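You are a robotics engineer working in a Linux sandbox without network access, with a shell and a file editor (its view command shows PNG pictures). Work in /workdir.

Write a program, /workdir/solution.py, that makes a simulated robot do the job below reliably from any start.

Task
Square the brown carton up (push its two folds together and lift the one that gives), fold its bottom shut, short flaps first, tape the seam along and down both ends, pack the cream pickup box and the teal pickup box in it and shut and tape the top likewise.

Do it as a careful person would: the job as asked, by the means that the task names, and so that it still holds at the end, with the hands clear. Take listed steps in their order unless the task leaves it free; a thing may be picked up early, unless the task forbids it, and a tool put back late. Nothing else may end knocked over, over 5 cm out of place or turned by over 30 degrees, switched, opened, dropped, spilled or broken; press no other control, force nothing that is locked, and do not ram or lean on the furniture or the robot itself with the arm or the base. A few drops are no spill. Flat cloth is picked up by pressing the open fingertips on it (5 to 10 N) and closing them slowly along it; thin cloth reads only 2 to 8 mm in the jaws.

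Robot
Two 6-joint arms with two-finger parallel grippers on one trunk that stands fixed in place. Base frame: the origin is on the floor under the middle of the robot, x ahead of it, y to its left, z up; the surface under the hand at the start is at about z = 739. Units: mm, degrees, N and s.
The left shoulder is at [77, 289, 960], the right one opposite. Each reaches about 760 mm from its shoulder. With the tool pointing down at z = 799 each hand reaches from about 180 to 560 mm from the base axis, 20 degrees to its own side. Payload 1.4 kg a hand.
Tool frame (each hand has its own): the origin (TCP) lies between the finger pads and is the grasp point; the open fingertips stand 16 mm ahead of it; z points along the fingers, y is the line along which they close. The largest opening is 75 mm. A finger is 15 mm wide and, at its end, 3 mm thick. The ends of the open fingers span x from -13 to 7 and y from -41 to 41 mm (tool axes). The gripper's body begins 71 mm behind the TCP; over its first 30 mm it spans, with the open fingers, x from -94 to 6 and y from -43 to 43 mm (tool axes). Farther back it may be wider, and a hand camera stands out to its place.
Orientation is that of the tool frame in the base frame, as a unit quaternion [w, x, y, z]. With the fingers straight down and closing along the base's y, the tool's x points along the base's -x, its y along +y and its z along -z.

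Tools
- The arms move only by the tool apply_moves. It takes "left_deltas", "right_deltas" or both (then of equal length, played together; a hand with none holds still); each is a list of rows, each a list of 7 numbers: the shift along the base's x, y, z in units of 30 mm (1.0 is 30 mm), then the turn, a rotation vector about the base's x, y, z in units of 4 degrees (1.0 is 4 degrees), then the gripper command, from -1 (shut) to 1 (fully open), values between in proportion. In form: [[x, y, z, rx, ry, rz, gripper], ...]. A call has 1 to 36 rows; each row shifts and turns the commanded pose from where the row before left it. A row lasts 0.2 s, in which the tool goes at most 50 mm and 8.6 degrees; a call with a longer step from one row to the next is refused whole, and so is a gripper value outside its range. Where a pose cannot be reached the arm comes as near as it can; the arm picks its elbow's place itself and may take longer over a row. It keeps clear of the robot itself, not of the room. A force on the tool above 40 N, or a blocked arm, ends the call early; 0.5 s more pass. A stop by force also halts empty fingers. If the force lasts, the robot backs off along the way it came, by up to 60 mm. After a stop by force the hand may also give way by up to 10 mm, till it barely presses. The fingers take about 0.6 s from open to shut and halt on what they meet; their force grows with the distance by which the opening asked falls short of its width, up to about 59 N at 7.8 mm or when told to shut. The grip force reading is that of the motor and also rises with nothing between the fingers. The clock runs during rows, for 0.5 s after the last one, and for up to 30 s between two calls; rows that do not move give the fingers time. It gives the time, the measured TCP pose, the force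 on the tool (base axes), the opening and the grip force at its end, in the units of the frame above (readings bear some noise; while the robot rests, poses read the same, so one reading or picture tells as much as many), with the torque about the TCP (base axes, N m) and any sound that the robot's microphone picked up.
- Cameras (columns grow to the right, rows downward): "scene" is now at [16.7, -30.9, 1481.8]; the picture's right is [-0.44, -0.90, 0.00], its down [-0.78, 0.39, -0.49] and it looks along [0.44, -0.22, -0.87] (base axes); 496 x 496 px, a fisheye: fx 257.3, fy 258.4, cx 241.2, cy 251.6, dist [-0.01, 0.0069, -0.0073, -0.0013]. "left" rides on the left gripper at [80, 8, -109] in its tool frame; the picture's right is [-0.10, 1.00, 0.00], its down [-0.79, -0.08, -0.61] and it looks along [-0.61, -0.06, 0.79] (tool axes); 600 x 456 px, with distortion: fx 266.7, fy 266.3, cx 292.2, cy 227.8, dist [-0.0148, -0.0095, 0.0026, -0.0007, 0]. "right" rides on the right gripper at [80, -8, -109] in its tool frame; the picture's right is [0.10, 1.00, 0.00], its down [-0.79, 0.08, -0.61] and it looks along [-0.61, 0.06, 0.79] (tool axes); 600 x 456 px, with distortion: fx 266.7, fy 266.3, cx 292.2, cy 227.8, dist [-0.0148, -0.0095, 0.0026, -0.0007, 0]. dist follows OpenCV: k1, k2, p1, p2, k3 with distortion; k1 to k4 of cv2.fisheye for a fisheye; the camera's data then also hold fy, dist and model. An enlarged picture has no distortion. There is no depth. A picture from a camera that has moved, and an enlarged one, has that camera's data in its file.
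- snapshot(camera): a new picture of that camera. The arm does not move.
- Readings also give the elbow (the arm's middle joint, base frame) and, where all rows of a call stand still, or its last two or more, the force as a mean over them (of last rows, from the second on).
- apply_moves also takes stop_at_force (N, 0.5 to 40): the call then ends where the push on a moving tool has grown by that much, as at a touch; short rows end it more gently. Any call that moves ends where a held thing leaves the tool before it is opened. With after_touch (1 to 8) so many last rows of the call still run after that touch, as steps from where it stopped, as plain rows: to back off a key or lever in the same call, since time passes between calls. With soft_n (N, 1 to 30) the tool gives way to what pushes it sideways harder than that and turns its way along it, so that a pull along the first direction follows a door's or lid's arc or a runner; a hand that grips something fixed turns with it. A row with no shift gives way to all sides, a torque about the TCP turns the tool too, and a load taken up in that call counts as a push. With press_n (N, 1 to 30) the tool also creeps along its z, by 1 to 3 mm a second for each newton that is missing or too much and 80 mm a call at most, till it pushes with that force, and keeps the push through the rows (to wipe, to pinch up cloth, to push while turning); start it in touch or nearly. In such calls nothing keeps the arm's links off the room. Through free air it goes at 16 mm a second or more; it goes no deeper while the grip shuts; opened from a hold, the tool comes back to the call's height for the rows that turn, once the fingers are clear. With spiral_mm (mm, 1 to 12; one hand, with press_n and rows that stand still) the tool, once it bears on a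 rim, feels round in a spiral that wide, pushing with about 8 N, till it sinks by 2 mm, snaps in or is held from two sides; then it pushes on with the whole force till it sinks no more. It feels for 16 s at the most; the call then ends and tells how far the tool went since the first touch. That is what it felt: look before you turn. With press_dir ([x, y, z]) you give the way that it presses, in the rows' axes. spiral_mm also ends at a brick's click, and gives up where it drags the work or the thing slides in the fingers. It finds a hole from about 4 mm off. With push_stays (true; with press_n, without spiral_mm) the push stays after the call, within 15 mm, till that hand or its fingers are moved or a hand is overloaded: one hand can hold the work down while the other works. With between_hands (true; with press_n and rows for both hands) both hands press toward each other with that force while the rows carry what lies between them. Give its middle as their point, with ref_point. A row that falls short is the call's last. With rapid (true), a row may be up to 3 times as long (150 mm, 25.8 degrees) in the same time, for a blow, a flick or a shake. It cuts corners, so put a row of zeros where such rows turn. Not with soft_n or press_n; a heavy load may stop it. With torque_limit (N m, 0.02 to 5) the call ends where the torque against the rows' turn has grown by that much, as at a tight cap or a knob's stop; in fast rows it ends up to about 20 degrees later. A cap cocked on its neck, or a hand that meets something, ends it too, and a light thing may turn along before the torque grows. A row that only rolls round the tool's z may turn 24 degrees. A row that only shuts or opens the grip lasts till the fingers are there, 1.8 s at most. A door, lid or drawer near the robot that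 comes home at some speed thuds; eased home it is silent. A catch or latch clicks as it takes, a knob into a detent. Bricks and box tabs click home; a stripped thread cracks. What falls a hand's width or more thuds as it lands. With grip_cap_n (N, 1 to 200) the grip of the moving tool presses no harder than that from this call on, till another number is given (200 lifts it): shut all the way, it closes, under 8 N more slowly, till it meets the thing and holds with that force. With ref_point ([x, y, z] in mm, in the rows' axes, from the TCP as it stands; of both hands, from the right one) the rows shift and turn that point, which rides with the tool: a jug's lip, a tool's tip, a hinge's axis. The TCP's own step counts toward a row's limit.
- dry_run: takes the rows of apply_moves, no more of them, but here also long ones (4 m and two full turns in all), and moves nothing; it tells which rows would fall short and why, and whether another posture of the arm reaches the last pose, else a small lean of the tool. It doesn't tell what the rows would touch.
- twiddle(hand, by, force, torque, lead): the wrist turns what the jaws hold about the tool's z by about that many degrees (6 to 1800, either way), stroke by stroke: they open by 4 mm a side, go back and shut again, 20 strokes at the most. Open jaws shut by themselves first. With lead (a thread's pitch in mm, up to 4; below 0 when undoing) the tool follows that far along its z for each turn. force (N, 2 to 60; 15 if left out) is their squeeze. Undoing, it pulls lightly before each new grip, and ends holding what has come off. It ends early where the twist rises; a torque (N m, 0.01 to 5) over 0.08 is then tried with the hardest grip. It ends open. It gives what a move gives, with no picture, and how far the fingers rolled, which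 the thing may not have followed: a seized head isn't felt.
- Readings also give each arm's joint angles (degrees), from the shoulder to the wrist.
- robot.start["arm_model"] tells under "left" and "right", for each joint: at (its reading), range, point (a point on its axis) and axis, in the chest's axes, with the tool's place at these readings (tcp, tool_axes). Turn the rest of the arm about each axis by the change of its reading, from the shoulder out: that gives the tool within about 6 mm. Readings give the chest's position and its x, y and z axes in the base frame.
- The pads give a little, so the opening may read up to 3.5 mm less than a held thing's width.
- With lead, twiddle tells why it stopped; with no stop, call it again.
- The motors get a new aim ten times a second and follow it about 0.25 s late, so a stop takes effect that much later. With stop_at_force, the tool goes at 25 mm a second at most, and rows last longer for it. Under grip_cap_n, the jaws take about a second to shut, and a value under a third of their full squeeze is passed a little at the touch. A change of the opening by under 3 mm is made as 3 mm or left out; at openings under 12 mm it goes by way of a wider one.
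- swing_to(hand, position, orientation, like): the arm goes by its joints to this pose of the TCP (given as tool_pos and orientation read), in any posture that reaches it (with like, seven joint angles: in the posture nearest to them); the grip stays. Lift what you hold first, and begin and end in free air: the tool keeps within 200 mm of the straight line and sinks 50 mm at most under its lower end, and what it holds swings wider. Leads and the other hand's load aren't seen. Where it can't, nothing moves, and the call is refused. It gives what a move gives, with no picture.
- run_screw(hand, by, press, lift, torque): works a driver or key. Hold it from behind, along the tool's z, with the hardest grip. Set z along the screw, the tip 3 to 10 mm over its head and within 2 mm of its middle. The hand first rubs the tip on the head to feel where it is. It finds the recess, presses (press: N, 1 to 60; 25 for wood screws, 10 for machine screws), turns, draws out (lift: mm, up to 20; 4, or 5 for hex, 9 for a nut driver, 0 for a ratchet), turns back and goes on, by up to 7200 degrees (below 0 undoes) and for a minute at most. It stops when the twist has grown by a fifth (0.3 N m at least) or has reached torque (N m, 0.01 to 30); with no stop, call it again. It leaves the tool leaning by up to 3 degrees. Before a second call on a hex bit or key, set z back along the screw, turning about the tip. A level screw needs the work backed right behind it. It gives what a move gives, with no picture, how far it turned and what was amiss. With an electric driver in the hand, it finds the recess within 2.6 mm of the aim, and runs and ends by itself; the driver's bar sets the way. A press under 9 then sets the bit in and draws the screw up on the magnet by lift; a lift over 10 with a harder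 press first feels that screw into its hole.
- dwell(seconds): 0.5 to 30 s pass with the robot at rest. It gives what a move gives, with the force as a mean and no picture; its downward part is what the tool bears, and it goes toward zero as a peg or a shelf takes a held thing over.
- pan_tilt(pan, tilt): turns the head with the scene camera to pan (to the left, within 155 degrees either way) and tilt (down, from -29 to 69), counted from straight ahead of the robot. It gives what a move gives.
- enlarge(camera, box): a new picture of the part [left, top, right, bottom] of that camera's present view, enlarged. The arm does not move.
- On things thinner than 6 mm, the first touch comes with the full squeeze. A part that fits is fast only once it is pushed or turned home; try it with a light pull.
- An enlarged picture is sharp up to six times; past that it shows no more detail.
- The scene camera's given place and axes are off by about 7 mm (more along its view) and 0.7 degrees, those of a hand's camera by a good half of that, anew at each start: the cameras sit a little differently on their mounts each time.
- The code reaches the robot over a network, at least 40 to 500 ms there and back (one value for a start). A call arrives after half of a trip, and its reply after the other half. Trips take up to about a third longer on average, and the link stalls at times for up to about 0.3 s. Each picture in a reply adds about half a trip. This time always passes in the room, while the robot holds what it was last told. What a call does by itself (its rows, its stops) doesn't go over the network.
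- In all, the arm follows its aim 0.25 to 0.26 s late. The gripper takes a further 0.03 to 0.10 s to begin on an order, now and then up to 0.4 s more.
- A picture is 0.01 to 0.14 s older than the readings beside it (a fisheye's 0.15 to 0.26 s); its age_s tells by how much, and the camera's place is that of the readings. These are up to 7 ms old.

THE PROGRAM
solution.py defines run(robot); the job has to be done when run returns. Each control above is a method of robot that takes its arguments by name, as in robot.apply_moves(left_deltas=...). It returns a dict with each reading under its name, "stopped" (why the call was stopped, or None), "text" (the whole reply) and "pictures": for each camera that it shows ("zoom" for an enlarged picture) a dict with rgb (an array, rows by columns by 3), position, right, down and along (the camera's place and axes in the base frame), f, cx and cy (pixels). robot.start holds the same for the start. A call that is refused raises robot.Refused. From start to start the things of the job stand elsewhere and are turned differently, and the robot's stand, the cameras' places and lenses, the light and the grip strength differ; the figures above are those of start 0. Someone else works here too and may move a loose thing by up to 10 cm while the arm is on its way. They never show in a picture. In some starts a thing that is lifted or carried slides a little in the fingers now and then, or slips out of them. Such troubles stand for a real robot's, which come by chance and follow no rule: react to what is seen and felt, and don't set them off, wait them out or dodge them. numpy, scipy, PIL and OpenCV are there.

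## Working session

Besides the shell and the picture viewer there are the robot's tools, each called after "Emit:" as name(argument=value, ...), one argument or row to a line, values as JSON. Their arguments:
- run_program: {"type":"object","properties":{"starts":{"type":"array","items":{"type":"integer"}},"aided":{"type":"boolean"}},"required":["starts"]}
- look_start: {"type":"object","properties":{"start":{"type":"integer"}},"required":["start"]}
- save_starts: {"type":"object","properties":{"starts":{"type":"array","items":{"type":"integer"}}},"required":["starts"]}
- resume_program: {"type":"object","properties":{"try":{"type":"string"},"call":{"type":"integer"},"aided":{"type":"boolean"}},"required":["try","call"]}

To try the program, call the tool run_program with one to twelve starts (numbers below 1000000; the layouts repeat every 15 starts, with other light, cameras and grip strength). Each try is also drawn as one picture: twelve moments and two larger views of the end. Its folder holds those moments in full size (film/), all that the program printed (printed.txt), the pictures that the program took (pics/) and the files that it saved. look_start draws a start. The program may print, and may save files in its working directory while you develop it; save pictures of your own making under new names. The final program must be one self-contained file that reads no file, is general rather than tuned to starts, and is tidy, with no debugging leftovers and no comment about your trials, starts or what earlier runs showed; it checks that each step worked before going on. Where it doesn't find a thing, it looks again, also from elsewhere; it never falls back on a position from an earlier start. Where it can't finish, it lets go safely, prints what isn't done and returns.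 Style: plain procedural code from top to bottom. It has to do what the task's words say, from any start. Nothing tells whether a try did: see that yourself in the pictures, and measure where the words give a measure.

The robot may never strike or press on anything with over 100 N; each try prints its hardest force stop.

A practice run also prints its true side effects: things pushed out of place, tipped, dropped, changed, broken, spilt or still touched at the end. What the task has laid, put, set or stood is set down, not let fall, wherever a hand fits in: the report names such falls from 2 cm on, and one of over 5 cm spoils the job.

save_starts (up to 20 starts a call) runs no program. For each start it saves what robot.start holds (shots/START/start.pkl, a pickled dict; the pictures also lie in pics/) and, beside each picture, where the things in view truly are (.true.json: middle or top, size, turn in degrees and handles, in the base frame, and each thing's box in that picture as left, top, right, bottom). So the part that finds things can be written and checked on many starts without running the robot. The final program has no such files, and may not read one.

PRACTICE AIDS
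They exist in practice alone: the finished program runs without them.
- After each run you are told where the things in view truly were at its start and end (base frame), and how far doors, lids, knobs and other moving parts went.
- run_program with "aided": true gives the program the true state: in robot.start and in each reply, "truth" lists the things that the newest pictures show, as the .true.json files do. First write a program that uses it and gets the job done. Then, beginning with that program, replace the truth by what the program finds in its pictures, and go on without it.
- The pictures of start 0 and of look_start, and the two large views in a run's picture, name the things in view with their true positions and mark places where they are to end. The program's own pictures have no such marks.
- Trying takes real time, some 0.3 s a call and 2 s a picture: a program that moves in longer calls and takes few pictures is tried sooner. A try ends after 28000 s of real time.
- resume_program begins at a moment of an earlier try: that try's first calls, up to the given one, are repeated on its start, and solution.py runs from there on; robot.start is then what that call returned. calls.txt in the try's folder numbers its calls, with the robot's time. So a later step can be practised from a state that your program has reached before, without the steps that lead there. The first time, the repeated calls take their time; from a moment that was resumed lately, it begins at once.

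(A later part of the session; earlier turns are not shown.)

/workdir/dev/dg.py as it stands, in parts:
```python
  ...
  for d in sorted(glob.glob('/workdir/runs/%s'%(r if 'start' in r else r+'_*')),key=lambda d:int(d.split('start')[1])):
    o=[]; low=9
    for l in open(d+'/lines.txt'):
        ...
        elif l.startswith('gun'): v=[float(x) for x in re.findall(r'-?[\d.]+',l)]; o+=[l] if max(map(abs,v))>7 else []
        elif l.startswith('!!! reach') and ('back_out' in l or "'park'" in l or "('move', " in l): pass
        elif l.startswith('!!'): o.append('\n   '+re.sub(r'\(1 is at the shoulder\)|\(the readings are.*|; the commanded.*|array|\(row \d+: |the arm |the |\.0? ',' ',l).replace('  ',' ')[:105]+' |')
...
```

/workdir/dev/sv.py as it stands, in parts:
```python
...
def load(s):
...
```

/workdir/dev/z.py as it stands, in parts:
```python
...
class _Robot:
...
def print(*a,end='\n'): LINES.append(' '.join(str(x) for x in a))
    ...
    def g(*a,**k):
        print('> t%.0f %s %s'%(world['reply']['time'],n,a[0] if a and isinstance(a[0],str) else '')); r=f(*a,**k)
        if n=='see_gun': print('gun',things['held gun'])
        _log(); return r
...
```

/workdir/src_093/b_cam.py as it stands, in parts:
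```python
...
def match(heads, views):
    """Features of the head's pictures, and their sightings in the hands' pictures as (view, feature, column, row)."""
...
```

Emit:
run_program(
  starts=[15,16,17,18,19,20,21,22,23,24],
  aided=true,
)

```text
start 15: the program ran to its end; ended at 1109 s after 466 calls; force stops 0; side effects: none; picture: runs/094_start15/film.png
truly, at the start (base frame, mm): cream pickup box middle [268.0, -190.0, 757.0], turned 6.0 degrees; brown carton inside top [262.0, 121.0, 812.0], turned -74.0 degrees; teal pickup box middle [415.0, -280.0, 757.0], turned 2.0 degrees; brown carton left wall middle [292.0, 161.0, 747.0], turned to 2.0 degrees (shut 90.0, open 0.0); brown carton left top flap middle [367.0, 182.0, 747.0], turned to 0.0 degrees (shut 90.0, open 0.0); brown carton front top flap middle [379.0, 154.0, 740.0], turned to 0.0 degrees (shut 90.0, open 0.0); brown carton left bottom flap middle [218.0, 140.0, 747.0], turned to 0.0 degrees (shut 90.0, open 0.0); brown carton front bottom flap middle [222.0, 110.0, 740.0], turned to 0.0 degrees (shut 90.0, open 0.0); brown carton back wall middle [338.0, -3.0, 749.0], turned to 178.0 degrees (shut 90.0, open 0.0); brown carton back top flap middle [417.0, 19.0, 749.0], turned to 0.0 degrees (shut 90.0, open 0.0); brown carton back bottom flap middle [260.0, -25.0, 749.0], turned to 0.0 degrees (shut 90.0, open 0.0); brown carton right wall middle [346.0, -32.0, 743.0], turned to 2.0 degrees (shut 90.0, open 0.0); brown carton right top flap middle [421.0, -11.0, 743.0], turned to -0.0 degrees (shut 90.0, open 0.0); brown carton right bottom flap middle [272.0, -53.0, 743.0], turned to -0.0 degrees (shut 90.0, open 0.0); green jack plug middle [474.0, -506.0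, 781.0], turned -91.0 degrees; yellow jack plug middle [473.0, -566.0, 781.0], turned -91.0 degrees
truly, at the end (base frame, mm): brown carton middle [401.0, -5.0, 786.0], turned -149.0 degrees; red tape gun middle [414.0, 389.0, 768.0], turned -4.0 degrees; green jack plug middle [474.0, -506.0, 781.0], turned -91.0 degrees; yellow jack plug middle [473.0, -566.0, 781.0], turned -91.0 degrees; brown carton back top flap middle [348.0, 90.0, 832.0], turned to 90.4 degrees (shut 90.0, open 0.0); brown carton left top flap middle [422.0, 92.0, 828.0], turned to 90.0 degrees (shut 90.0, open 0.0); brown carton back wall middle [330.0, 120.0, 786.0], turned to 89.0 degrees (shut 90.0, open 0.0); brown carton left wall middle [453.0, 110.0, 786.0], turned to 91.0 degrees (shut 90.0, open 0.0); red jack plug middle [472.0, -626.0, 781.0], turned -91.0 degrees; brown carton front top flap middle [383.0, 26.0, 832.0], turned to 90.2 degrees (shut 90.0, open 0.0); brown carton back bottom flap middle [348.0, 90.0, 740.0], turned to 90.0 degrees (shut 90.0, open 0.0); brown carton right top flap middle [309.0, 24.0, 825.0], turned to 94.6 degrees (shut 90.0, open 0.0); carton leaflet middle [603.0, 64.0, 871.0], turned -92.0 degrees; brown carton right wall middle [278.0, 6.0, 786.0], turned to 91.0 degrees (shut 90.0, open 0.0); brown carton right bottom flap middle [309.0, 24.0, 746.0], turned to 92.0 degrees (shut 90.0, open 0.0)
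truly, parts that move: brown carton left wall turns from 90 (shut) to 0 (open) degrees: 2 at the start, 2 to 135 on the way, 91 at the end; brown carton left top flap turns from 90 (shut) to 0 (open) degrees: 0 at the start, -1.9 to 128 on the way, 90 at the end; brown carton front top flap turns from 90 (shut) to 0 (open) degrees: 0 at the start, -1.5 to 90.2 on the way, 90.2 at the end; brown carton left bottom flap turns from 90 (shut) to 0 (open) degrees: 0 at the start, 0 to 168.9 on the way, 89.7 at the end; brown carton front bottom flap turns from 90 (shut) to 0 (open) degrees: 0 at the start, 0 to 90.7 on the way, 90 at the end; brown carton back wall turns from 90 (shut) to 0 (open) degrees: 178 at the start, 45 to 178 on the way, 89 at the end; brown carton back top flap turns from 90 (shut) to 0 (open) degrees: 0 at the start, 0 to 90.4 on the way, 90.4 at the end; brown carton back bottom flap turns from 90 (shut) to 0 (open) degrees: 0 at the start, -1.3 to 90.5 on the way, 90 at the end
['The carton is packed, and its bottom and top are shut and taped.']

start 16: the program ran to its end; ended at 1271 s after 490 calls; force stops 0; side effects: none; picture: runs/094_start16/film.png
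truly, at the start (base frame, mm): cream pickup box middle [241.0, -256.0, 761.0], turned 110.0 degrees; brown carton inside top [454.0, 36.0, 818.0], turned 178.0 degrees; teal pickup box middle [480.0, -298.0, 761.0], turned 63.0 degrees; yellow jack plug middle [437.0, -585.0, 786.0], turned -95.0 degrees; red jack plug middle [432.0, -645.0, 786.0], turned -95.0 degrees; green jack plug middle [442.0, -525.0, 786.0], turned -95.0 degrees; brown carton back wall middle [312.0, 2.0, 755.0], turned to 178.0 degrees (shut 90.0, open 0.0); brown carton right wall middle [282.0, 4.0, 749.0], turned to 2.0 degrees (shut 90.0, open 0.0); brown carton back bottom flap middle [316.0, 83.0, 755.0], turned to 0.0 degrees (shut 90.0, open 0.0); brown carton right bottom flap middle [285.0, 81.0, 749.0], turned to -0.0 degrees (shut 90.0, open 0.0); brown carton back top flap middle [309.0, -79.0, 755.0], turned to 0.0 degrees (shut 90.0, open 0.0); brown carton right top flap middle [279.0, -74.0, 749.0], turned to -0.0 degrees (shut 90.0, open 0.0); brown carton front bottom flap middle [455.0, 77.0, 746.0], turned to 0.0 degrees (shut 90.0, open 0.0); brown carton left wall middle [482.0, -5.0, 753.0], turned to 2.0 degrees (shut 90.0, open 0.0); brown carton left bottom flap middle [485.0, 72.0, 753.0], turned to 0.0 degrees (shut 90.0, open 0.0); brown carton front top flap middle [448.0, -85.0, 746.0], turned to 0.0 degrees (shut 90.0, open 0.0)
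truly, at the end (base frame, mm): brown carton middle [425.0, -1.0, 792.0], turned -150.0 degrees; red tape gun middle [419.0, 347.0, 773.0], turned -39.0 degrees; green jack plug middle [442.0, -525.0, 786.0], turned -95.0 degrees; brown carton back top flap middle [374.0, 94.0, 837.0], turned to 90.4 degrees (shut 90.0, open 0.0); yellow jack plug middle [437.0, -585.0, 786.0], turned -95.0 degrees; brown carton back wall middle [356.0, 125.0, 792.0], turned to 88.7 degrees (shut 90.0, open 0.0); brown carton left top flap middle [448.0, 96.0, 834.0], turned to 90.0 degrees (shut 90.0, open 0.0); brown carton left wall middle [479.0, 113.0, 792.0], turned to 91.3 degrees (shut 90.0, open 0.0); red jack plug middle [432.0, -645.0, 786.0], turned -95.0 degrees; brown carton front top flap middle [407.0, 30.0, 838.0], turned to 89.8 degrees (shut 90.0, open 0.0); brown carton back bottom flap middle [374.0, 94.0, 746.0], turned to 90.0 degrees (shut 90.0, open 0.0); brown carton right top flap middle [333.0, 28.0, 829.0], turned to 97.7 degrees (shut 90.0, open 0.0); brown carton right wall middle [302.0, 12.0, 792.0], turned to 91.3 degrees (shut 90.0, open 0.0); brown carton right bottom flap middle [334.0, 28.0, 752.0], turned to 92.6 degrees (shut 90.0, open 0.0); brown carton front bottom flap middle [407.0, 30.0, 746.0], turned to 90.0 degrees (shut 90.0, open 0.0)
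truly, parts that move: brown carton back wall turns from 90 (shut) to 0 (open) degrees: 178 at the start, 45 to 178 on the way, 88.7 at the end; brown carton right wall turns from 90 (shut) to 0 (open) degrees: 2 at the start, 2 to 92.1 on the way, 91.3 at the end; brown carton back bottom flap turns from 90 (shut) to 0 (open) degrees: 0 at the start, -1.3 to 90 on the way, 90 at the end; brown carton right bottom flap turns from 90 (shut) to 0 (open) degrees: -0 at the start, -0.8 to 168.7 on the way, 92.6 at the end; brown carton back top flap turns from 90 (shut) to 0 (open) degrees: 0 at the start, 0 to 90.4 on the way, 90.4 at the end; brown carton right top flap turns from 90 (shut) to 0 (open) degrees: -0 at the start, -6.1 to 170.6 on the way, 97.7 at the end; brown carton front bottom flap turns from 90 (shut) to 0 (open) degrees: 0 at the start, 0 to 90.7 on the way, 90 at the end; brown carton left wall turns from 90 (shut) to 0 (open) degrees: 2 at the start, 2 to 135 on the way, 91.3 at the end
['The carton is packed, and its bottom and top are shut and taped.']

start 17: the program ran to its end; ended at 1287 s after 553 calls; force stops 1, the hardest at 40 N; side effects: none; picture: runs/094_start17/film.png
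truly, at the start (base frame, mm): cream pickup box middle [421.0, -252.0, 760.0], turned -9.0 degrees; brown carton inside top [404.0, 172.0, 815.0], turned -96.0 degrees; teal pickup box middle [476.0, -116.0, 760.0], turned 0.0 degrees; brown carton front bottom flap middle [362.0, 176.0, 743.0], turned to 0.0 degrees (shut 90.0, open 0.0); brown carton left bottom flap middle [369.0, 206.0, 750.0], turned to 0.0 degrees (shut 90.0, open 0.0); brown carton back bottom flap middle [348.0, 37.0, 752.0], turned to 0.0 degrees (shut 90.0, open 0.0); brown carton left wall middle [446.0, 198.0, 750.0], turned to 2.0 degrees (shut 90.0, open 0.0); brown carton right bottom flap middle [349.0, 7.0, 746.0], turned to -0.0 degrees (shut 90.0, open 0.0); brown carton back wall middle [429.0, 29.0, 752.0], turned to 178.0 degrees (shut 90.0, open 0.0); brown carton right wall middle [426.0, -1.0, 746.0], turned to 2.0 degrees (shut 90.0, open 0.0); brown carton left top flap middle [523.0, 191.0, 750.0], turned to 0.0 degrees (shut 90.0, open 0.0); brown carton front top flap middle [524.0, 160.0, 743.0], turned to 0.0 degrees (shut 90.0, open 0.0); brown carton back top flap middle [510.0, 21.0, 752.0], turned to 0.0 degrees (shut 90.0, open 0.0); yellow jack plug middle [626.0, -439.0, 784.0], turned -85.0 degrees; green jack plug middle [621.0, -380.0, 784.0], turned -85.0 degrees; red jack plug middle [631.0, -499.0, 784.0], turned -85.0 degrees
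truly, at the end (base frame, mm): brown carton middle [435.0, 4.0, 789.0], turned -147.0 degrees; red tape gun middle [447.0, 524.0, 771.0], turned 10.0 degrees; brown carton back top flap middle [376.0, 95.0, 835.0], turned to 90.4 degrees (shut 90.0, open 0.0); brown carton left top flap middle [450.0, 101.0, 831.0], turned to 90.0 degrees (shut 90.0, open 0.0); brown carton back wall middle [356.0, 125.0, 789.0], turned to 89.7 degrees (shut 90.0, open 0.0); green jack plug middle [621.0, -380.0, 784.0], turned -85.0 degrees; brown carton left wall middle [480.0, 121.0, 789.0], turned to 90.3 degrees (shut 90.0, open 0.0); yellow jack plug middle [626.0, -439.0, 784.0], turned -85.0 degrees; red jack plug middle [631.0, -499.0, 784.0], turned -85.0 degrees; brown carton front top flap middle [415.0, 34.0, 835.0], turned to 89.6 degrees (shut 90.0, open 0.0); brown carton right top flap middle [340.0, 28.0, 828.0], turned to 94.4 degrees (shut 90.0, open 0.0); brown carton right wall middle [310.0, 8.0, 789.0], turned to 90.3 degrees (shut 90.0, open 0.0); brown carton right bottom flap middle [340.0, 28.0, 747.0], turned to 89.7 degrees (shut 90.0, open 0.0)
truly, parts that move: brown carton front bottom flap turns from 90 (shut) to 0 (open) degrees: 0 at the start, 0 to 90.7 on the way, 90 at the end; brown carton left bottom flap turns from 90 (shut) to 0 (open) degrees: 0 at the start, 0 to 168.5 on the way, 89.7 at the end; brown carton back bottom flap turns from 90 (shut) to 0 (open) degrees: 0 at the start, -1.3 to 90 on the way, 90 at the end; brown carton left wall turns from 90 (shut) to 0 (open) degrees: 2 at the start, 2 to 135 on the way, 90.3 at the end; brown carton right bottom flap turns from 90 (shut) to 0 (open) degrees: -0 at the start, -0 to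 169.5 on the way, 89.7 at the end; brown carton back wall turns from 90 (shut) to 0 (open) degrees: 178 at the start, 45 to 178 on the way, 89.7 at the end; brown carton right wall turns from 90 (shut) to 0 (open) degrees: 2 at the start, 2 to 135 on the way, 90.3 at the end; brown carton left top flap turns from 90 (shut) to 0 (open) degrees: 0 at the start, -1.9 to 128.4 on the way, 90 at the end
['The carton is packed, and its bottom and top are shut and taped.']

start 18: the program ran to its end; ended at 1151 s after 459 calls; force stops 0; side effects: none; picture: runs/094_start18/film.png
truly, at the start (base frame, mm): cream pickup box middle [491.0, -196.0, 754.0], turned 138.0 degrees; brown carton inside top [461.0, 150.0, 811.0], turned -139.0 degrees; teal pickup box middle [495.0, -328.0, 754.0], turned -53.0 degrees; brown carton back bottom flap middle [328.0, 90.0, 748.0], turned to 0.0 degrees (shut 90.0, open 0.0); brown carton front bottom flap middle [434.0, 182.0, 739.0], turned to 0.0 degrees (shut 90.0, open 0.0); brown carton left bottom flap middle [459.0, 199.0, 745.0], turned to 0.0 degrees (shut 90.0, open 0.0); brown carton back wall middle [381.0, 29.0, 748.0], turned to 178.0 degrees (shut 90.0, open 0.0); brown carton left wall middle [510.0, 140.0, 745.0], turned to 2.0 degrees (shut 90.0, open 0.0); brown carton back top flap middle [435.0, -33.0, 748.0], turned to 0.0 degrees (shut 90.0, open 0.0); brown carton front top flap middle [540.0, 59.0, 739.0], turned to 0.0 degrees (shut 90.0, open 0.0); brown carton left top flap middle [560.0, 82.0, 745.0], turned to 0.0 degrees (shut 90.0, open 0.0); brown carton right top flap middle [409.0, -50.0, 741.0], turned to -0.0 degrees (shut 90.0, open 0.0); yellow jack plug middle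 [564.0, -523.0, 779.0], turned -84.0 degrees; green jack plug middle [558.0, -463.0, 779.0], turned -84.0 degrees; red jack plug middle [570.0, -582.0, 779.0], turned -84.0 degrees; red tape gun middle [347.0, 443.0, 766.0], turned -17.0 degrees
truly, at the end (base frame, mm): brown carton middle [421.0, -5.0, 785.0], turned -150.0 degrees; red tape gun middle [342.0, 436.0, 766.0], turned -17.0 degrees; green jack plug middle [558.0, -463.0, 779.0], turned -84.0 degrees; brown carton back top flap middle [370.0, 90.0, 830.0], turned to 90.4 degrees (shut 90.0, open 0.0); brown carton back wall middle [352.0, 121.0, 785.0], turned to 88.8 degrees (shut 90.0, open 0.0); brown carton left top flap middle [443.0, 92.0, 826.0], turned to 90.0 degrees (shut 90.0, open 0.0); yellow jack plug middle [564.0, -523.0, 779.0], turned -84.0 degrees; brown carton left wall middle [474.0, 109.0, 785.0], turned to 91.2 degrees (shut 90.0, open 0.0); red jack plug middle [570.0, -582.0, 779.0], turned -84.0 degrees; brown carton front top flap middle [403.0, 26.0, 831.0], turned to 89.4 degrees (shut 90.0, open 0.0); brown carton back bottom flap middle [370.0, 90.0, 739.0], turned to 90.0 degrees (shut 90.0, open 0.0); brown carton right top flap middle [329.0, 24.0, 821.0], turned to 98.0 degrees (shut 90.0, open 0.0); brown carton right wall middle [298.0, 7.0, 785.0], turned to 91.2 degrees (shut 90.0, open 0.0); brown carton right bottom flap middle [329.0, 24.0, 744.0], turned to 91.4 degrees (shut 90.0, open 0.0)
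truly, parts that move: brown carton back bottom flap turns from 90 (shut) to 0 (open) degrees: 0 at the start, -1.3 to 90.4 on the way, 90 at the end; brown carton front bottom flap turns from 90 (shut) to 0 (open) degrees: 0 at the start, 0 to 90.6 on the way, 90 at the end; brown carton left bottom flap turns from 90 (shut) to 0 (open) degrees: 0 at the start, 0 to 168.7 on the way, 89.7 at the end; brown carton back wall turns from 90 (shut) to 0 (open) degrees: 178 at the start, 45 to 178 on the way, 88.8 at the end; brown carton left wall turns from 90 (shut) to 0 (open) degrees: 2 at the start, 2 to 135 on the way, 91.2 at the end; brown carton back top flap turns from 90 (shut) to 0 (open) degrees: 0 at the start, -0.2 to 90.4 on the way, 90.4 at the end; brown carton front top flap turns from 90 (shut) to 0 (open) degrees: 0 at the start, -1.2 to 90.3 on the way, 89.4 at the end; brown carton left top flap turns from 90 (shut) to 0 (open) degrees: 0 at the start, -1.9 to 130.2 on the way, 90 at the end
['The carton is packed, and its bottom and top are shut and taped.']

start 19: the program ran to its end; ended at 1946 s after 822 calls; force stops 0; side effects: none; picture: runs/094_start19/film.png
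truly, at the start (base frame, mm): cream pickup box middle [456.0, -176.0, 761.0], turned 129.0 degrees; brown carton inside top [366.0, 184.0, 817.0], turned -88.0 degrees; teal pickup box middle [598.0, -245.0, 761.0], turned 77.0 degrees; brown carton left bottom flap middle [327.0, 213.0, 752.0], turned to 0.0 degrees (shut 90.0, open 0.0); brown carton left wall middle [404.0, 216.0, 752.0], turned to 2.0 degrees (shut 90.0, open 0.0); brown carton front bottom flap middle [324.0, 183.0, 746.0], turned to 0.0 degrees (shut 90.0, open 0.0); brown carton left top flap middle [482.0, 218.0, 752.0], turned to 0.0 degrees (shut 90.0, open 0.0); brown carton front top flap middle [487.0, 188.0, 746.0], turned to 0.0 degrees (shut 90.0, open 0.0); brown carton back bottom flap middle [328.0, 43.0, 754.0], turned to 0.0 degrees (shut 90.0, open 0.0); brown carton back wall middle [410.0, 46.0, 754.0], turned to 178.0 degrees (shut 90.0, open 0.0); brown carton back top flap middle [491.0, 48.0, 754.0], turned to 0.0 degrees (shut 90.0, open 0.0); brown carton right bottom flap middle [333.0, 13.0, 748.0], turned to -0.0 degrees (shut 90.0, open 0.0); brown carton right wall middle [411.0, 16.0, 748.0], turned to 2.0 degrees (shut 90.0, open 0.0); brown carton right top flap middle [488.0, 18.0, 748.0], turned to -0.0 degrees (shut 90.0, open 0.0); red tape gun middle [543.0, 400.0, 773.0], turned -8.0 degrees; green jack plug middle [592.0, -472.0, 786.0], turned -91.0 degrees
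truly, at the end (base frame, mm): brown carton middle [432.0, 6.0, 791.0], turned -146.0 degrees; brown carton back top flap middle [374.0, 97.0, 837.0], turned to 90.4 degrees (shut 90.0, open 0.0); brown carton back wall middle [354.0, 126.0, 791.0], turned to 88.8 degrees (shut 90.0, open 0.0); brown carton left top flap middle [447.0, 104.0, 833.0], turned to 90.0 degrees (shut 90.0, open 0.0); green jack plug middle [592.0, -472.0, 786.0], turned -91.0 degrees; brown carton left wall middle [477.0, 123.0, 791.0], turned to 91.2 degrees (shut 90.0, open 0.0); red tape gun middle [586.0, 327.0, 773.0], turned -63.0 degrees; yellow jack plug middle [591.0, -532.0, 786.0], turned -91.0 degrees; brown carton front top flap middle [412.0, 35.0, 837.0], turned to 90.0 degrees (shut 90.0, open 0.0); brown carton right top flap middle [339.0, 28.0, 830.0], turned to 95.2 degrees (shut 90.0, open 0.0); brown carton left bottom flap middle [447.0, 104.0, 749.0], turned to 89.7 degrees (shut 90.0, open 0.0); red jack plug middle [590.0, -592.0, 786.0], turned -91.0 degrees; brown carton right wall middle [309.0, 8.0, 791.0], turned to 91.2 degrees (shut 90.0, open 0.0); brown carton right bottom flap middle [339.0, 28.0, 749.0], turned to 89.7 degrees (shut 90.0, open 0.0)
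truly, parts that move: brown carton left bottom flap turns from 90 (shut) to 0 (open) degrees: 0 at the start, 0 to 168.5 on the way, 89.7 at the end; brown carton left wall turns from 90 (shut) to 0 (open) degrees: 2 at the start, 2 to 135 on the way, 91.2 at the end; brown carton front bottom flap turns from 90 (shut) to 0 (open) degrees: 0 at the start, 0 to 90.8 on the way, 90 at the end; brown carton left top flap turns from 90 (shut) to 0 (open) degrees: 0 at the start, -1.8 to 131.3 on the way, 90 at the end; brown carton front top flap turns from 90 (shut) to 0 (open) degrees: 0 at the start, -2.1 to 90.3 on the way, 90 at the end; brown carton back bottom flap turns from 90 (shut) to 0 (open) degrees: 0 at the start, -2 to 90.6 on the way, 90 at the end; brown carton back wall turns from 90 (shut) to 0 (open) degrees: 178 at the start, 45 to 178 on the way, 88.8 at the end; brown carton back top flap turns from 90 (shut) to 0 (open) degrees: 0 at the start, -0.1 to 90.4 on the way, 90.4 at the end
['Stopped, because the seam could not be taped. Not done: shutting and taping its top; putting the tape gun back.']

start 20: the program ran to its end; ended at 1061 s after 448 calls; force stops 0; side effects: none; picture: runs/094_start20/film.png
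truly, at the start (base frame, mm): cream pickup box middle [444.0, -193.0, 758.0], turned -173.0 degrees; brown carton inside top [432.0, 168.0, 815.0], turned -86.0 degrees; teal pickup box middle [463.0, -338.0, 758.0], turned 180.0 degrees; brown carton left bottom flap middle [393.0, 195.0, 749.0], turned to 0.0 degrees (shut 90.0, open 0.0); brown carton front bottom flap middle [391.0, 165.0, 743.0], turned to 0.0 degrees (shut 90.0, open 0.0); brown carton left wall middle [470.0, 200.0, 749.0], turned to 2.0 degrees (shut 90.0, open 0.0); brown carton back bottom flap middle [400.0, 25.0, 752.0], turned to 0.0 degrees (shut 90.0, open 0.0); brown carton back wall middle [481.0, 31.0, 752.0], turned to 178.0 degrees (shut 90.0, open 0.0); brown carton right bottom flap middle [406.0, -4.0, 745.0], turned to -0.0 degrees (shut 90.0, open 0.0); brown carton left top flap middle [547.0, 205.0, 749.0], turned to 0.0 degrees (shut 90.0, open 0.0); brown carton front top flap middle [553.0, 176.0, 743.0], turned to 0.0 degrees (shut 90.0, open 0.0); yellow jack plug middle [562.0, -535.0, 783.0], turned -95.0 degrees; red jack plug middle [557.0, -595.0, 783.0], turned -95.0 degrees; brown carton right wall middle [483.0, 1.0, 745.0], turned to 2.0 degrees (shut 90.0, open 0.0); green jack plug middle [567.0, -476.0, 783.0], turned -95.0 degrees; brown carton back top flap middle [562.0, 36.0, 752.0], turned to 0.0 degrees (shut 90.0, open 0.0)
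truly, at the end (base frame, mm): brown carton middle [429.0, 6.0, 789.0], turned -149.0 degrees; brown carton back top flap middle [375.0, 99.0, 834.0], turned to 90.4 degrees (shut 90.0, open 0.0); green jack plug middle [567.0, -476.0, 783.0], turned -95.0 degrees; red tape gun middle [547.0, 437.0, 770.0], turned -5.0 degrees; brown carton back wall middle [357.0, 130.0, 789.0], turned to 88.9 degrees (shut 90.0, open 0.0); brown carton left top flap middle [449.0, 103.0, 830.0], turned to 90.0 degrees (shut 90.0, open 0.0); yellow jack plug middle [562.0, -535.0, 783.0], turned -95.0 degrees; brown carton left wall middle [480.0, 121.0, 789.0], turned to 91.1 degrees (shut 90.0, open 0.0); brown carton front top flap middle [410.0, 36.0, 834.0], turned to 89.8 degrees (shut 90.0, open 0.0); red jack plug middle [557.0, -595.0, 783.0], turned -95.0 degrees; brown carton right top flap middle [337.0, 33.0, 828.0], turned to 94.5 degrees (shut 90.0, open 0.0); brown carton right wall middle [306.0, 15.0, 789.0], turned to 91.1 degrees (shut 90.0, open 0.0); brown carton right bottom flap middle [337.0, 33.0, 748.0], turned to 91.3 degrees (shut 90.0, open 0.0)
truly, parts that move: brown carton left bottom flap turns from 90 (shut) to 0 (open) degrees: 0 at the start, 0 to 168 on the way, 89.7 at the end; brown carton front bottom flap turns from 90 (shut) to 0 (open) degrees: 0 at the start, 0 to 90.7 on the way, 90 at the end; brown carton left wall turns from 90 (shut) to 0 (open) degrees: 2 at the start, 2 to 135 on the way, 91.1 at the end; brown carton back bottom flap turns from 90 (shut) to 0 (open) degrees: 0 at the start, -1.2 to 90.5 on the way, 90 at the end; brown carton back wall turns from 90 (shut) to 0 (open) degrees: 178 at the start, 45 to 178 on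 the way, 88.9 at the end; brown carton right bottom flap turns from 90 (shut) to 0 (open) degrees: -0 at the start, -0 to 167.8 on the way, 91.3 at the end; brown carton left top flap turns from 90 (shut) to 0 (open) degrees: 0 at the start, -1.8 to 129.9 on the way, 90 at the end; brown carton front top flap turns from 90 (shut) to 0 (open) degrees: 0 at the start, -1.5 to 90.3 on the way, 89.8 at the end
['The carton is packed, and its bottom and top are shut and taped.']

start 21: the simulator could not run this start; take another

start 22: the program ran to its end; ended at 1297 s after 504 calls; force stops 0; side effects: none; picture: runs/094_start22/film.png
truly, at the start (base frame, mm): brown carton middle [338.0, 150.0, 740.0], turned -77.0 degrees; cream pickup box middle [253.0, -195.0, 755.0], turned -36.0 degrees; brown carton inside top [299.0, 141.0, 811.0], turned -77.0 degrees; teal pickup box middle [374.0, -220.0, 755.0], turned -57.0 degrees; brown carton left wall middle [331.0, 179.0, 746.0], turned to 2.0 degrees (shut 90.0, open 0.0); brown carton left top flap middle [406.0, 197.0, 746.0], turned to 0.0 degrees (shut 90.0, open 0.0); brown carton front top flap middle [417.0, 168.0, 740.0], turned to 0.0 degrees (shut 90.0, open 0.0); brown carton back bottom flap middle [290.0, -5.0, 748.0], turned to 0.0 degrees (shut 90.0, open 0.0); brown carton left bottom flap middle [255.0, 162.0, 746.0], turned to 0.0 degrees (shut 90.0, open 0.0); brown carton front bottom flap middle [258.0, 132.0, 740.0], turned to 0.0 degrees (shut 90.0, open 0.0); brown carton back wall middle [369.0, 14.0, 748.0], turned to 178.0 degrees (shut 90.0, open 0.0); brown carton back top flap middle [449.0, 32.0, 748.0], turned to 0.0 degrees (shut 90.0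, open 0.0); red tape gun middle [413.0, 458.0, 767.0], turned -29.0 degrees; carton leaflet middle [648.0, -24.0, 871.0], turned -101.0 degrees; green jack plug middle [481.0, -459.0, 780.0], turned -93.0 degrees
truly, at the end (base frame, mm): brown carton middle [408.0, 0.0, 785.0], turned -149.0 degrees; red tape gun middle [410.0, 462.0, 767.0], turned -28.0 degrees; green jack plug middle [481.0, -459.0, 780.0], turned -93.0 degrees; yellow jack plug middle [478.0, -519.0, 780.0], turned -93.0 degrees; brown carton back top flap middle [355.0, 94.0, 831.0], turned to 90.4 degrees (shut 90.0, open 0.0); brown carton left top flap middle [429.0, 98.0, 827.0], turned to 90.0 degrees (shut 90.0, open 0.0); red jack plug middle [475.0, -579.0, 780.0], turned -93.0 degrees; brown carton back wall middle [337.0, 125.0, 785.0], turned to 88.7 degrees (shut 90.0, open 0.0); brown carton left wall middle [459.0, 115.0, 785.0], turned to 91.3 degrees (shut 90.0, open 0.0); brown carton front top flap middle [390.0, 31.0, 831.0], turned to 90.1 degrees (shut 90.0, open 0.0); brown carton back bottom flap middle [355.0, 94.0, 740.0], turned to 90.0 degrees (shut 90.0, open 0.0); brown carton right top flap middle [316.0, 27.0, 824.0], turned to 95.5 degrees (shut 90.0, open 0.0); brown carton right wall middle [285.0, 10.0, 785.0], turned to 91.3 degrees (shut 90.0, open 0.0); brown carton right bottom flap middle [316.0, 28.0, 744.0], turned to 91.4 degrees (shut 90.0, open 0.0)
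truly, parts that move: brown carton left wall turns from 90 (shut) to 0 (open) degrees: 2 at the start, 2 to 135 on the way, 91.3 at the end; brown carton left top flap turns from 90 (shut) to 0 (open) degrees: 0 at the start, -1.8 to 130.2 on the way, 90 at the end; brown carton front top flap turns from 90 (shut) to 0 (open) degrees: 0 at the start, -1.5 to 90.3 on the way, 90.1 at the end; brown carton back bottom flap turns from 90 (shut) to 0 (open) degrees: 0 at the start, -1.2 to 90.5 on the way, 90 at the end; brown carton left bottom flap turns from 90 (shut) to 0 (open) degrees: 0 at the start, 0 to 168.6 on the way, 89.7 at the end; brown carton front bottom flap turns from 90 (shut) to 0 (open) degrees: 0 at the start, 0 to 90.7 on the way, 90 at the end; brown carton back wall turns from 90 (shut) to 0 (open) degrees: 178 at the start, 45 to 178 on the way, 88.7 at the end; brown carton back top flap turns from 90 (shut) to 0 (open) degrees: 0 at the start, -0.2 to 90.4 on the way, 90.4 at the end
['The carton is packed, and its bottom and top are shut and taped.']

start 23: the simulator could not run this start; take another

start 24: the program ran to its end; ended at 1177 s after 464 calls; force stops 0; side effects: none; picture: runs/094_start24/film.png
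truly, at the start (base frame, mm): cream pickup box middle [405.0, -231.0, 753.0], turned -155.0 degrees; brown carton inside top [458.0, 157.0, 810.0], turned -93.0 degrees; teal pickup box middle [553.0, -161.0, 753.0], turned -46.0 degrees; red tape gun middle [449.0, 382.0, 765.0], turned -9.0 degrees; green jack plug middle [581.0, -492.0, 778.0], turned -89.0 degrees; brown carton left bottom flap middle [422.0, 189.0, 744.0], turned to 0.0 degrees (shut 90.0, open 0.0); yellow jack plug middle [583.0, -552.0, 778.0], turned -89.0 degrees; brown carton front bottom flap middle [416.0, 159.0, 738.0], turned to 0.0 degrees (shut 90.0, open 0.0); brown carton left wall middle [499.0, 185.0, 744.0], turned to 2.0 degrees (shut 90.0, open 0.0)
truly, at the end (base frame, mm): brown carton middle [421.0, -4.0, 784.0], turned -152.0 degrees; red tape gun middle [455.0, 379.0, 765.0], turned -9.0 degrees; brown carton back top flap middle [372.0, 92.0, 829.0], turned to 90.4 degrees (shut 90.0, open 0.0); brown carton back wall middle [355.0, 124.0, 784.0], turned to 89.3 degrees (shut 90.0, open 0.0); green jack plug middle [581.0, -492.0, 778.0], turned -89.0 degrees; brown carton left top flap middle [446.0, 91.0, 826.0], turned to 90.0 degrees (shut 90.0, open 0.0); brown carton left wall middle [478.0, 107.0, 784.0], turned to 90.7 degrees (shut 90.0, open 0.0); yellow jack plug middle [583.0, -552.0, 778.0], turned -89.0 degrees; brown carton front top flap middle [404.0, 27.0, 829.0], turned to 90.3 degrees (shut 90.0, open 0.0); brown carton right top flap middle [330.0, 28.0, 822.0], turned to 95.4 degrees (shut 90.0, open 0.0); brown carton back bottom flap middle [372.0, 92.0, 738.0], turned to 90.0 degrees (shut 90.0, open 0.0); red jack plug middle [584.0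, -612.0, 778.0], turned -89.0 degrees; brown carton right wall middle [298.0, 12.0, 784.0], turned to 90.7 degrees (shut 90.0, open 0.0); brown carton right bottom flap middle [330.0, 28.0, 744.0], turned to 93.9 degrees (shut 90.0, open 0.0)
truly, parts that move: brown carton left bottom flap turns from 90 (shut) to 0 (open) degrees: 0 at the start, 0 to 168.7 on the way, 89.7 at the end; brown carton front bottom flap turns from 90 (shut) to 0 (open) degrees: 0 at the start, 0 to 90.8 on the way, 90 at the end; brown carton left wall turns from 90 (shut) to 0 (open) degrees: 2 at the start, 2 to 135 on the way, 90.7 at the end; brown carton left top flap turns from 90 (shut) to 0 (open) degrees: 0 at the start, -1.7 to 130.6 on the way, 90 at the end; brown carton front top flap turns from 90 (shut) to 0 (open) degrees: 0 at the start, -2 to 90.3 on the way, 90.3 at the end; brown carton back bottom flap turns from 90 (shut) to 0 (open) degrees: 0 at the start, -1.5 to 90.7 on the way, 90 at the end; brown carton right bottom flap turns from 90 (shut) to 0 (open) degrees: -0 at the start, -0 to 168.3 on the way, 93.9 at the end; brown carton back wall turns from 90 (shut) to 0 (open) degrees: 178 at the start, 45 to 178 on the way, 89.3 at the end
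['The carton is packed, and its bottom and top are shut and taped.']
```

```bash
cd /workdir/dev; python3 dg.py 094
```

```text
094_start15 swing_gun@42 mv:gun@130 mv:cream@157 slide@194 part@227 ob@273 up@329 SHORT@367 c@396 long@423 hold@470 
   !!! reach (1, 'left', 4, ([ 25., -15., 109., 87., -76., 75.])) [('take_gun', 1597), ('fly', 306)] | r r r r rr rr rr r r S T36 T10 c@607 c@630 c@654 in:cream@679 in:teal@732 SHORT@802 c@832 long@860 trap@860 hold@932 r r r r r rr rr rr r r SrS T26 T12 mv:gun@1083
094_start16 mv:gun@54 mv:cream@143 slide@184 
   !! t204 right hand : row 7  would meet other arm; short by 8 mm and 2 degrees) | 
   !! t205 left hand : row 1  would meet other arm; short by 4 mm and 1 degrees) | 
   !! t206 stopped in row 1 (left hand): was blocked (hand on something outside)  | 
   !! t209 stopped in row 11 (left hand): was blocked (hand on something outside)  | 
   !! t211 left hand : row 4  would meet other arm; short by 5 mm and 2 degrees) | 
   !! t212 left hand : row 1  would meet other arm; short by 12 mm and 2 degrees) | 
   !! t213 stopped in row 1 (left hand): was blocked (hand on something outside)  | slide@216 part@252 ob@315 up@382 SHORT@420 c@452 long@480 hold@531 r r r rr rr r r r S T38 T11 c@679 c@713 c@739 in:cream@771 in:teal@825 
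   !!! back_out t846 carton has moved | 
   !!! not seen inside | in:teal@888 SHORT@936 c@972 long@1006 trap@1006 hold@1085 r Sr r r rr rr r r r rSr rS T30 T6 mv:gun@1239
094_start17 mv:gun@41 mv:cream@130 mv:teal@162 slide@195 part@225 ob@271 up@332 SHORT@368 c@399 long@425 hold@470 r r r rr rr rr r r S T39 T27 c@608 c@632 c@656 in:cream@683 in:teal@737 
   !! t751 stopped in row 8 (right hand): force on tool passed its limit at 40 N  | 
   !!! back_out t751 an arm stopped in row 8 (right hand): force on tool | 
   !!! not seen inside | in:teal@774 SHORT@816 c@847 long@874 c@925 long@954 trap@954 c@1031 long@1055 trap@1055 hold@1126 r Sr r r r rr rr r r r rSr rS T32 T21 mv:gun@1261
094_start18 mv:gun@48 mv:cream@140 slide@175 part@213 ob@268 up@329 SHORT@362 c@400 long@425 hold@474 r r r rr rr r r r r S T34 T15 c@619 c@645 c@671 in:cream@701 in:teal@758 SHORT@807 
   !!! back_out t821 short flaps are blocked | SHORT@833 c@867 long@894 trap@894 hold@970 r Sr r r rr rr r r r r SrS T29 T9 mv:gun@1123
094_start19 mv:gun@40 mv:teal@123 mv:cream@161 slide@193 part@223 ob@271 up@324 SHORT@358 c@388 long@413 hold@458 
   !! t500 stopped in row 6 (left hand): held thing left tool  | 
   !!! back_out t500 an arm stopped in row 6 (left hand): held thing left the | T[0,0,0,0,-1,-3,-3,-25,-1,0,-14,-4,-3,-3,-3,-2] c@512 hold@548 r r Sr r rr rr rr r r S T[3,48,46,0,37,41,47,51,54,57,58,60,61,63,64,66] hold@663 r r r r r rr rr r r r r S T34 T28 c@806 c@830 c@856 
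   !!! reach (-83, 'left', 4, ([ 2., 74., 21., 88., -52.,  4.])) [('carry_by_end_walls', 1351), ('fly', 306) | 
   !!! reach (-78, 'right', 4, ([-3., 74., 21., 90., 52., -4.])) [('carry_by_end_walls', 1351), ('fly', 306) | 
   !!! reach (-67, 'left', 0, ([ -1., 79., 21., 79., -52., -1.])) [('carry_by_end_walls', 1353), ('move_both | 
   !!! reach (-62, 'right', 0, ([-0., 79., 21., 80., 52., 1.])) [('carry_by_end_walls', 1353), ('move_both', | 
   !! t881 left hand : row 4  can't take that pose from this posture; short by 12 mm and 0 degrees) | 
   !!! reach (-57, 'left', 2, ([ -5., 84., 21., 68., -52., -8.])) [('carry_by_end_walls', 1354), ('move_both | 
   !!! reach (-52, 'right', 0, ([ 4., 84., 21., 69., 52., 8.])) [('carry_by_end_walls', 1354), ('move_both', | 
   !!! reach (-57, 'left', 0, ([ -5., 84., 21., 68., -52., -8.])) [('carry_by_end_walls', 1355), ('move_both | 
   !!! reach (-52, 'right', 0, ([ 4., 84., 21., 69., 52., 8.])) [('carry_by_end_walls', 1355), ('move_both', | c@899 in:cream@920 in:teal@965 
   !! t985 stopped in row 5 (right hand): held thing left tool  | 
   !!! back_out t985 an arm stopped in row 5 (right hand): held thing left th | 
   !!! not seen inside | in:teal@1015 SHORT@1063 c@1093 long@1118 trap@1118 hold@1188 r Sr r Sr r rr rr r r rSr S T[-1,34,33,0,32,37,41,45,50,53,55,57,59,62,63,64] hold@1306 r Sr r Sr r rr rr rr r rSr rS gun [52.1 -3.3  1.1 -7.9] 
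   !! t1417 stopped in row 1 (left hand): held thing left tool  | 
   !!! back_out t1417 an arm stopped in row 1 (left hand): held thing left the | T[-1,34,33,0,32,36,41,45,49,52,55,57,58,61,63,63] mv:gun@1425 hold@1468 r Sr r Sr r rr rr rr r rSr S T[-1,34,34,0,34,38,42,47,51,54,56,58,60,61,62,64] hold@1576 gun [11.8  0.7  1.1 -2.5] r Sr r Sr r rr rr gun [12.6 -0.7  1.1 -3. ] rr r rSr S gun [ 13.5   1.7   1.1 -12.6] T[-1,34,34,0,34,39,42,47,50,53,55,58,60,62,62,64] hold@1690 r Sr r Sr r rr rr rr r rSr rS T[-1,34,34,0,34,39,43,48,51,53,56,58,60,61,63,64] hold@1808 r Sr r Sr r rr rr rr r r SrS T[0,35,34,0,36,41,45,49,52,54,58,58,60,61,62,64] Stopped, because the seam could not be taped. Not done: shutting and t 
   !!! back_out t1929 seam could not be taped | 
   !! t1941 left hand : row 16 joint 4 at its end ; short by 14 mm and 2 degrees) |
094_start20 mv:gun@41 mv:cream@134 slide@174 part@204 ob@254 up@310 SHORT@346 c@374 long@400 hold@445 r r r r rr rr rr r r S T28 T18 c@584 c@609 c@634 in:cream@664 in:teal@717 SHORT@760 c@788 long@814 trap@814 hold@884 r Sr r r r rr rr rr r r SrS T24 T15 mv:gun@1034Traceback (most recent call last):
  File "/workdir/dev/dg.py", line 5, in <module>
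    for l in open(d+'/lines.txt'):
             ~~~~^^^^^^^^^^^^^^^^
FileNotFoundError: [Errno 2] No such file or directory: '/workdir/runs/094_start21/lines.txt'
```

```bash
cd /workdir/dev; sed -i "s/    o=\[\]; low=9/    o=[]; low=9\n    if not glob.glob(d+'\/lines.txt'): continue/; s/elif l.startswith('!!! reach') and (/elif 'would meet' in l or 'was blocked (hand on' in l and 'back_out' not in l: o.append('~')\n        elif l.startswith('!!! reach') and (o and 'reach' in o[-1] or /" dg.py; python3 dg.py 094_start22 094_start24; awk '/hold_shut/{n++} n==2||n==4||n==5' ../runs/094_start19/lines.txt | grep -A9 "^R (-115, -56" | grep "^R\|heard" | cut -c1-130 | head -28;  python3 - <<'EOF'
import pickle,cv2,numpy as np
P=pickle.load(open('/workdir/runs/094_start19/pics.pkl','rb'))
I=[i for i,p in enumerate(P) if p['by']=='seam_taped']
cv2.imwrite('/workdir/m.png',np.hstack([cv2.resize(P[i]['rgb'][250:,250:,::-1],(380,380)) for i in (I[1],I[2],I[3],I[-1])]))
EOF
```

```text
094_start22 mv:teal@51 mv:cream@168 slide@203 part@236 ob@293 up@365 SHORT@402 c@432 long@462 hold@511 r r r r r rr rr rr r r S T28 T10 c@660 c@687 c@713 in:cream@742 in:teal@796 SHORT@845 c@877 long@906 trap@906 hold@980 
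   !! t1033 stopped in row 11 (left hand): held thing left tool  | 
   !!! back_out t1033 an arm stopped in row 11 (left hand): held thing left th | T[0,2,28,1,-3,-4,-3,-22,-22,-25,-26,-8,-2,-2,-2,0] swing_gun@1047 mv:gun@1091 hold@1123 r r r r rr rr r r r SrS T24 T12 mv:gun@1268
094_start24 mv:gun@50 mv:cream@146 mv:teal@184 slide@226 part@260 ob@319 up@387 SHORT@423 ~ c@455 long@484 hold@535 r r r r r rr rr gun [ 7.6 -1.7 -2.2 -3. ] rr 
   !!! reach (-10, 'left', 2, ([ 3., 63., 21., 54., -74., -3.])) [('run_roller', 1967), ('run_roller', 1616) | r r 
   !!! reach (-3, 'left', 3, ([ 1., 52., 21., 59., -66.,  8.])) [('tape_seam', 1677), ('lay_tape', 1648)] | S gun [ 7.6 -1.9 -2.2 -5.9] T34 T19 c@672 c@704 c@730 in:cream@758 in:teal@811 SHORT@860 c@892 long@919 trap@919 hold@994 r Sr r r r rr rr r r r SrS T30 T17 mv:gun@1147
R (-115, -56, 0, 7.5) [-110.   -2.  -50.] F [ 7.5 -1.6 -1.7] steer [-0.  2.  0.] holder [14. 37. -0.]
  !! t596 heard: rip
R (-115, -40, 0, 8) [-109.    3.  -40.] F [7.4 3.3 2.4] steer [-0. -0.  0.] holder [14. 37. -0.]
  !! t597 heard: rip
R (-115, -22, 0, 8) [-109.    2.  -24.] F [7.4 3.  2.3] steer [-0. -2.  0.] holder [14. 37. -0.]
R (-76, 22, 0) [-69.  -5.  26.] F [-0.3  1.3  0.4] steer [-0. -2.  0.] holder [10. 37. -0.]
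R (-76, 12, 0, 0, 3) [-71.  -4.  16.] F [ 0.1 -0.9 -3.9] steer [-0. -2.  0.] holder [10. 37.  0.]
  !! t603 heard: snap, rip
R (-74, 12, 0, 0, 9) [-73.  -4.  15.] F [ 0.  -0.3 -9. ] steer [-1.  1.  0.] holder [10. 37.  0.]
  !! t605 heard: rip
R (-115, -56, 0, 7.5) [-113.   -4.  -50.] F [ 7.9 -5.1 -5.4] steer [0. 3. 0.] holder [12. 27.  1.]
  !! t1241 heard: snap, rip
R (-115, -40, 0, 8) [-111.    2.  -41.] F [6.9 5.5 4. ] steer [0. 1. 0.] holder [12. 27.  1.]
  !! t1243 heard: rip
R (-115, -22, 0, 8) [-110.    5.  -25.] F [7.3 2.1 1.6] steer [ 0. -2.  0.] holder [12. 27.  1.]
R (-76, 22, 0) [-72.  -7.  27.] F [-0.1  1.1  0.3] steer [ 0. -2.  0.] holder [ 8. 28.  1.]
R (-76, 12, 0, 0, 3) [-73.  -9.  18.] F [ 0.  -0.1 -3.6] steer [ 0. -2.  0.] holder [ 8. 28.  1.]
  !! t1249 heard: snap, rip
R (-74, 12, 0, 0, 9) [-75.  -9.  18.] F [ 0.1  0.  -9.1] steer [1. 4. 0.] holder [ 8. 27.  0.]
  !! t1251 heard: rip
R (-115, -56, 0, 7.5) [-113.   -6.  -50.] F [ 6.2 11.7  9.2] steer [0. 4. 0.] holder [ 1. 29.  0.]
  !! t1358 heard: snap, rip
R (-115, -40, 0, 8) [-110.    4.  -41.] F [ 6.2 15.  12.7] steer [0. 2. 0.] holder [ 2. 29.  0.]
  !! t1360 heard: rip
R (-115, -22, 0, 8) [-110.    5.  -28.] F [ 6.5 11.9 10.8] steer [ 0. -2.  0.] holder [ 2. 29.  0.]
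R (-76, 22, 0) [-69. -10.  25.] F [-0.3  3.5  2.4] steer [ 0. -2.  0.] holder [-3. 29. -1.]
  !! t1365 heard: snap, rip
R (-76, 12, 0, 0, 3) [-72.  -9.  13.] F [-0.3  3.9  0.3] steer [ 0. -2.  0.] holder [-3. 29. -1.]
```

View /workdir/m.png

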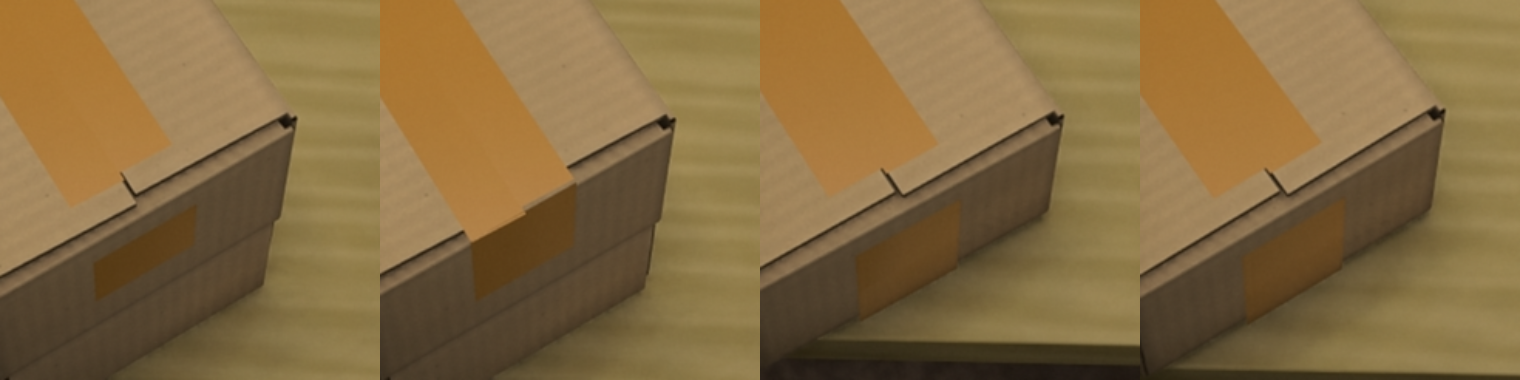

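```bash
cd /workdir
cd dev; cat > tq.py <<'EOF'
import glob,re,sys
for r in sys.argv[1:]:
  for d in sorted(glob.glob('/workdir/runs/%s*/lines.txt'%r)):
    for part in open(d).read().split('take_gun \n')[1:]:
        if 'R (-74' not in part: continue
        part=part.split('R (0, 11')[0]; o=[]
        for l in part.split('\n'):
            if l.startswith('gun'): g=l[4:]
            if 'heard' in l and 'snap' in l: o.append('S')
            m=re.match(r'R \((-115, -22|-76, 22|-76, 12|-74).*?\) \[(.*?)\]',l)
            if m: o.append(','.join('%d'%float(x) for x in m.group(2).split()))
        print(d.split('/')[3][:3]+d.split('start')[1][:-10].rjust(3),*o,' g',','.join('%d'%round(float(x)) for x in g.strip('[]').split()))
EOF
python3 tq.py 094
```

```text
094 15 -105,3,-21 -73,-8,28 -75,0,12 -77,-1,13  g -2,1,3,0
094 15 -111,7,-24 -76,-11,29 -76,-6,16 -80,-6,13  g -2,1,3,-3
094 16 -119,0,-13 -75,2,26 -73,4,15 -71,5,13  g -2,0,0,0
094 16 S -114,0,-17 -75,-1,24 -75,1,13 -71,0,14  g -1,0,0,0
094 17 -108,2,-23 -72,-4,22 -72,-1,12 -72,-3,13  g 1,-1,2,0
094 17 S -109,4,-22 -68,-6,27 -70,0,14 -69,-1,14  g 0,1,1,0
094 18 -113,2,-19 -78,-2,24 -77,0,14 -75,-1,15  g -3,1,0,0
094 18 S -118,1,-15 -75,0,25 -76,2,15 -73,0,16  g -4,1,2,0
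094 19 -109,2,-24 -69,-5,26 -71,-4,16 S -73,-4,15  g -4,0,3,0
094 19 -101,4,-23 -71,-7,25 -74,-4,13 -74,-7,14  g 2,0,1,0
094 19 S -110,5,-25 -72,-7,27 -73,-9,18 S -75,-9,18  g 3,1,1,0
094 19 S -110,5,-28 -69,-10,25 S -72,-9,13 -73,-10,15  g 3,0,1,0
094 19 S -106,4,-27 -72,-9,24 -73,-6,14 S -75,-9,15  g 1,0,2,0
094 19 S -108,6,-27 -71,-8,22 S -71,-10,14 -73,-12,16  g 12,1,1,-2
094 19 S -110,7,-27 -71,-10,25 S -72,-6,13 -74,-8,15  g 5,1,2,-6
094 19 S -102,5,-26 -70,-9,25 -72,-6,13 S -73,-10,15  g 3,1,2,0
094 20 -109,2,-26 -76,-6,24 -80,-7,15 -82,-9,17  g -4,0,3,0
094 20 S -106,2,-25 -74,-7,25 -75,-8,15 -80,-10,17  g -1,0,-1,-1
094 22 -103,2,-26 -72,-8,24 -75,-2,12 -76,-3,11  g 3,1,-3,0
094 22 -109,7,-26 -75,-13,27 -77,-6,14 -81,-7,12  g 3,1,-2,-3
094 24 -107,3,-22 -71,-5,24 -72,-2,14 -73,-4,15  g 7,0,-2,-2
094 24 S -116,1,-16 -77,-2,30 -78,3,15 -81,2,15  g 1,0,-2,-1
```

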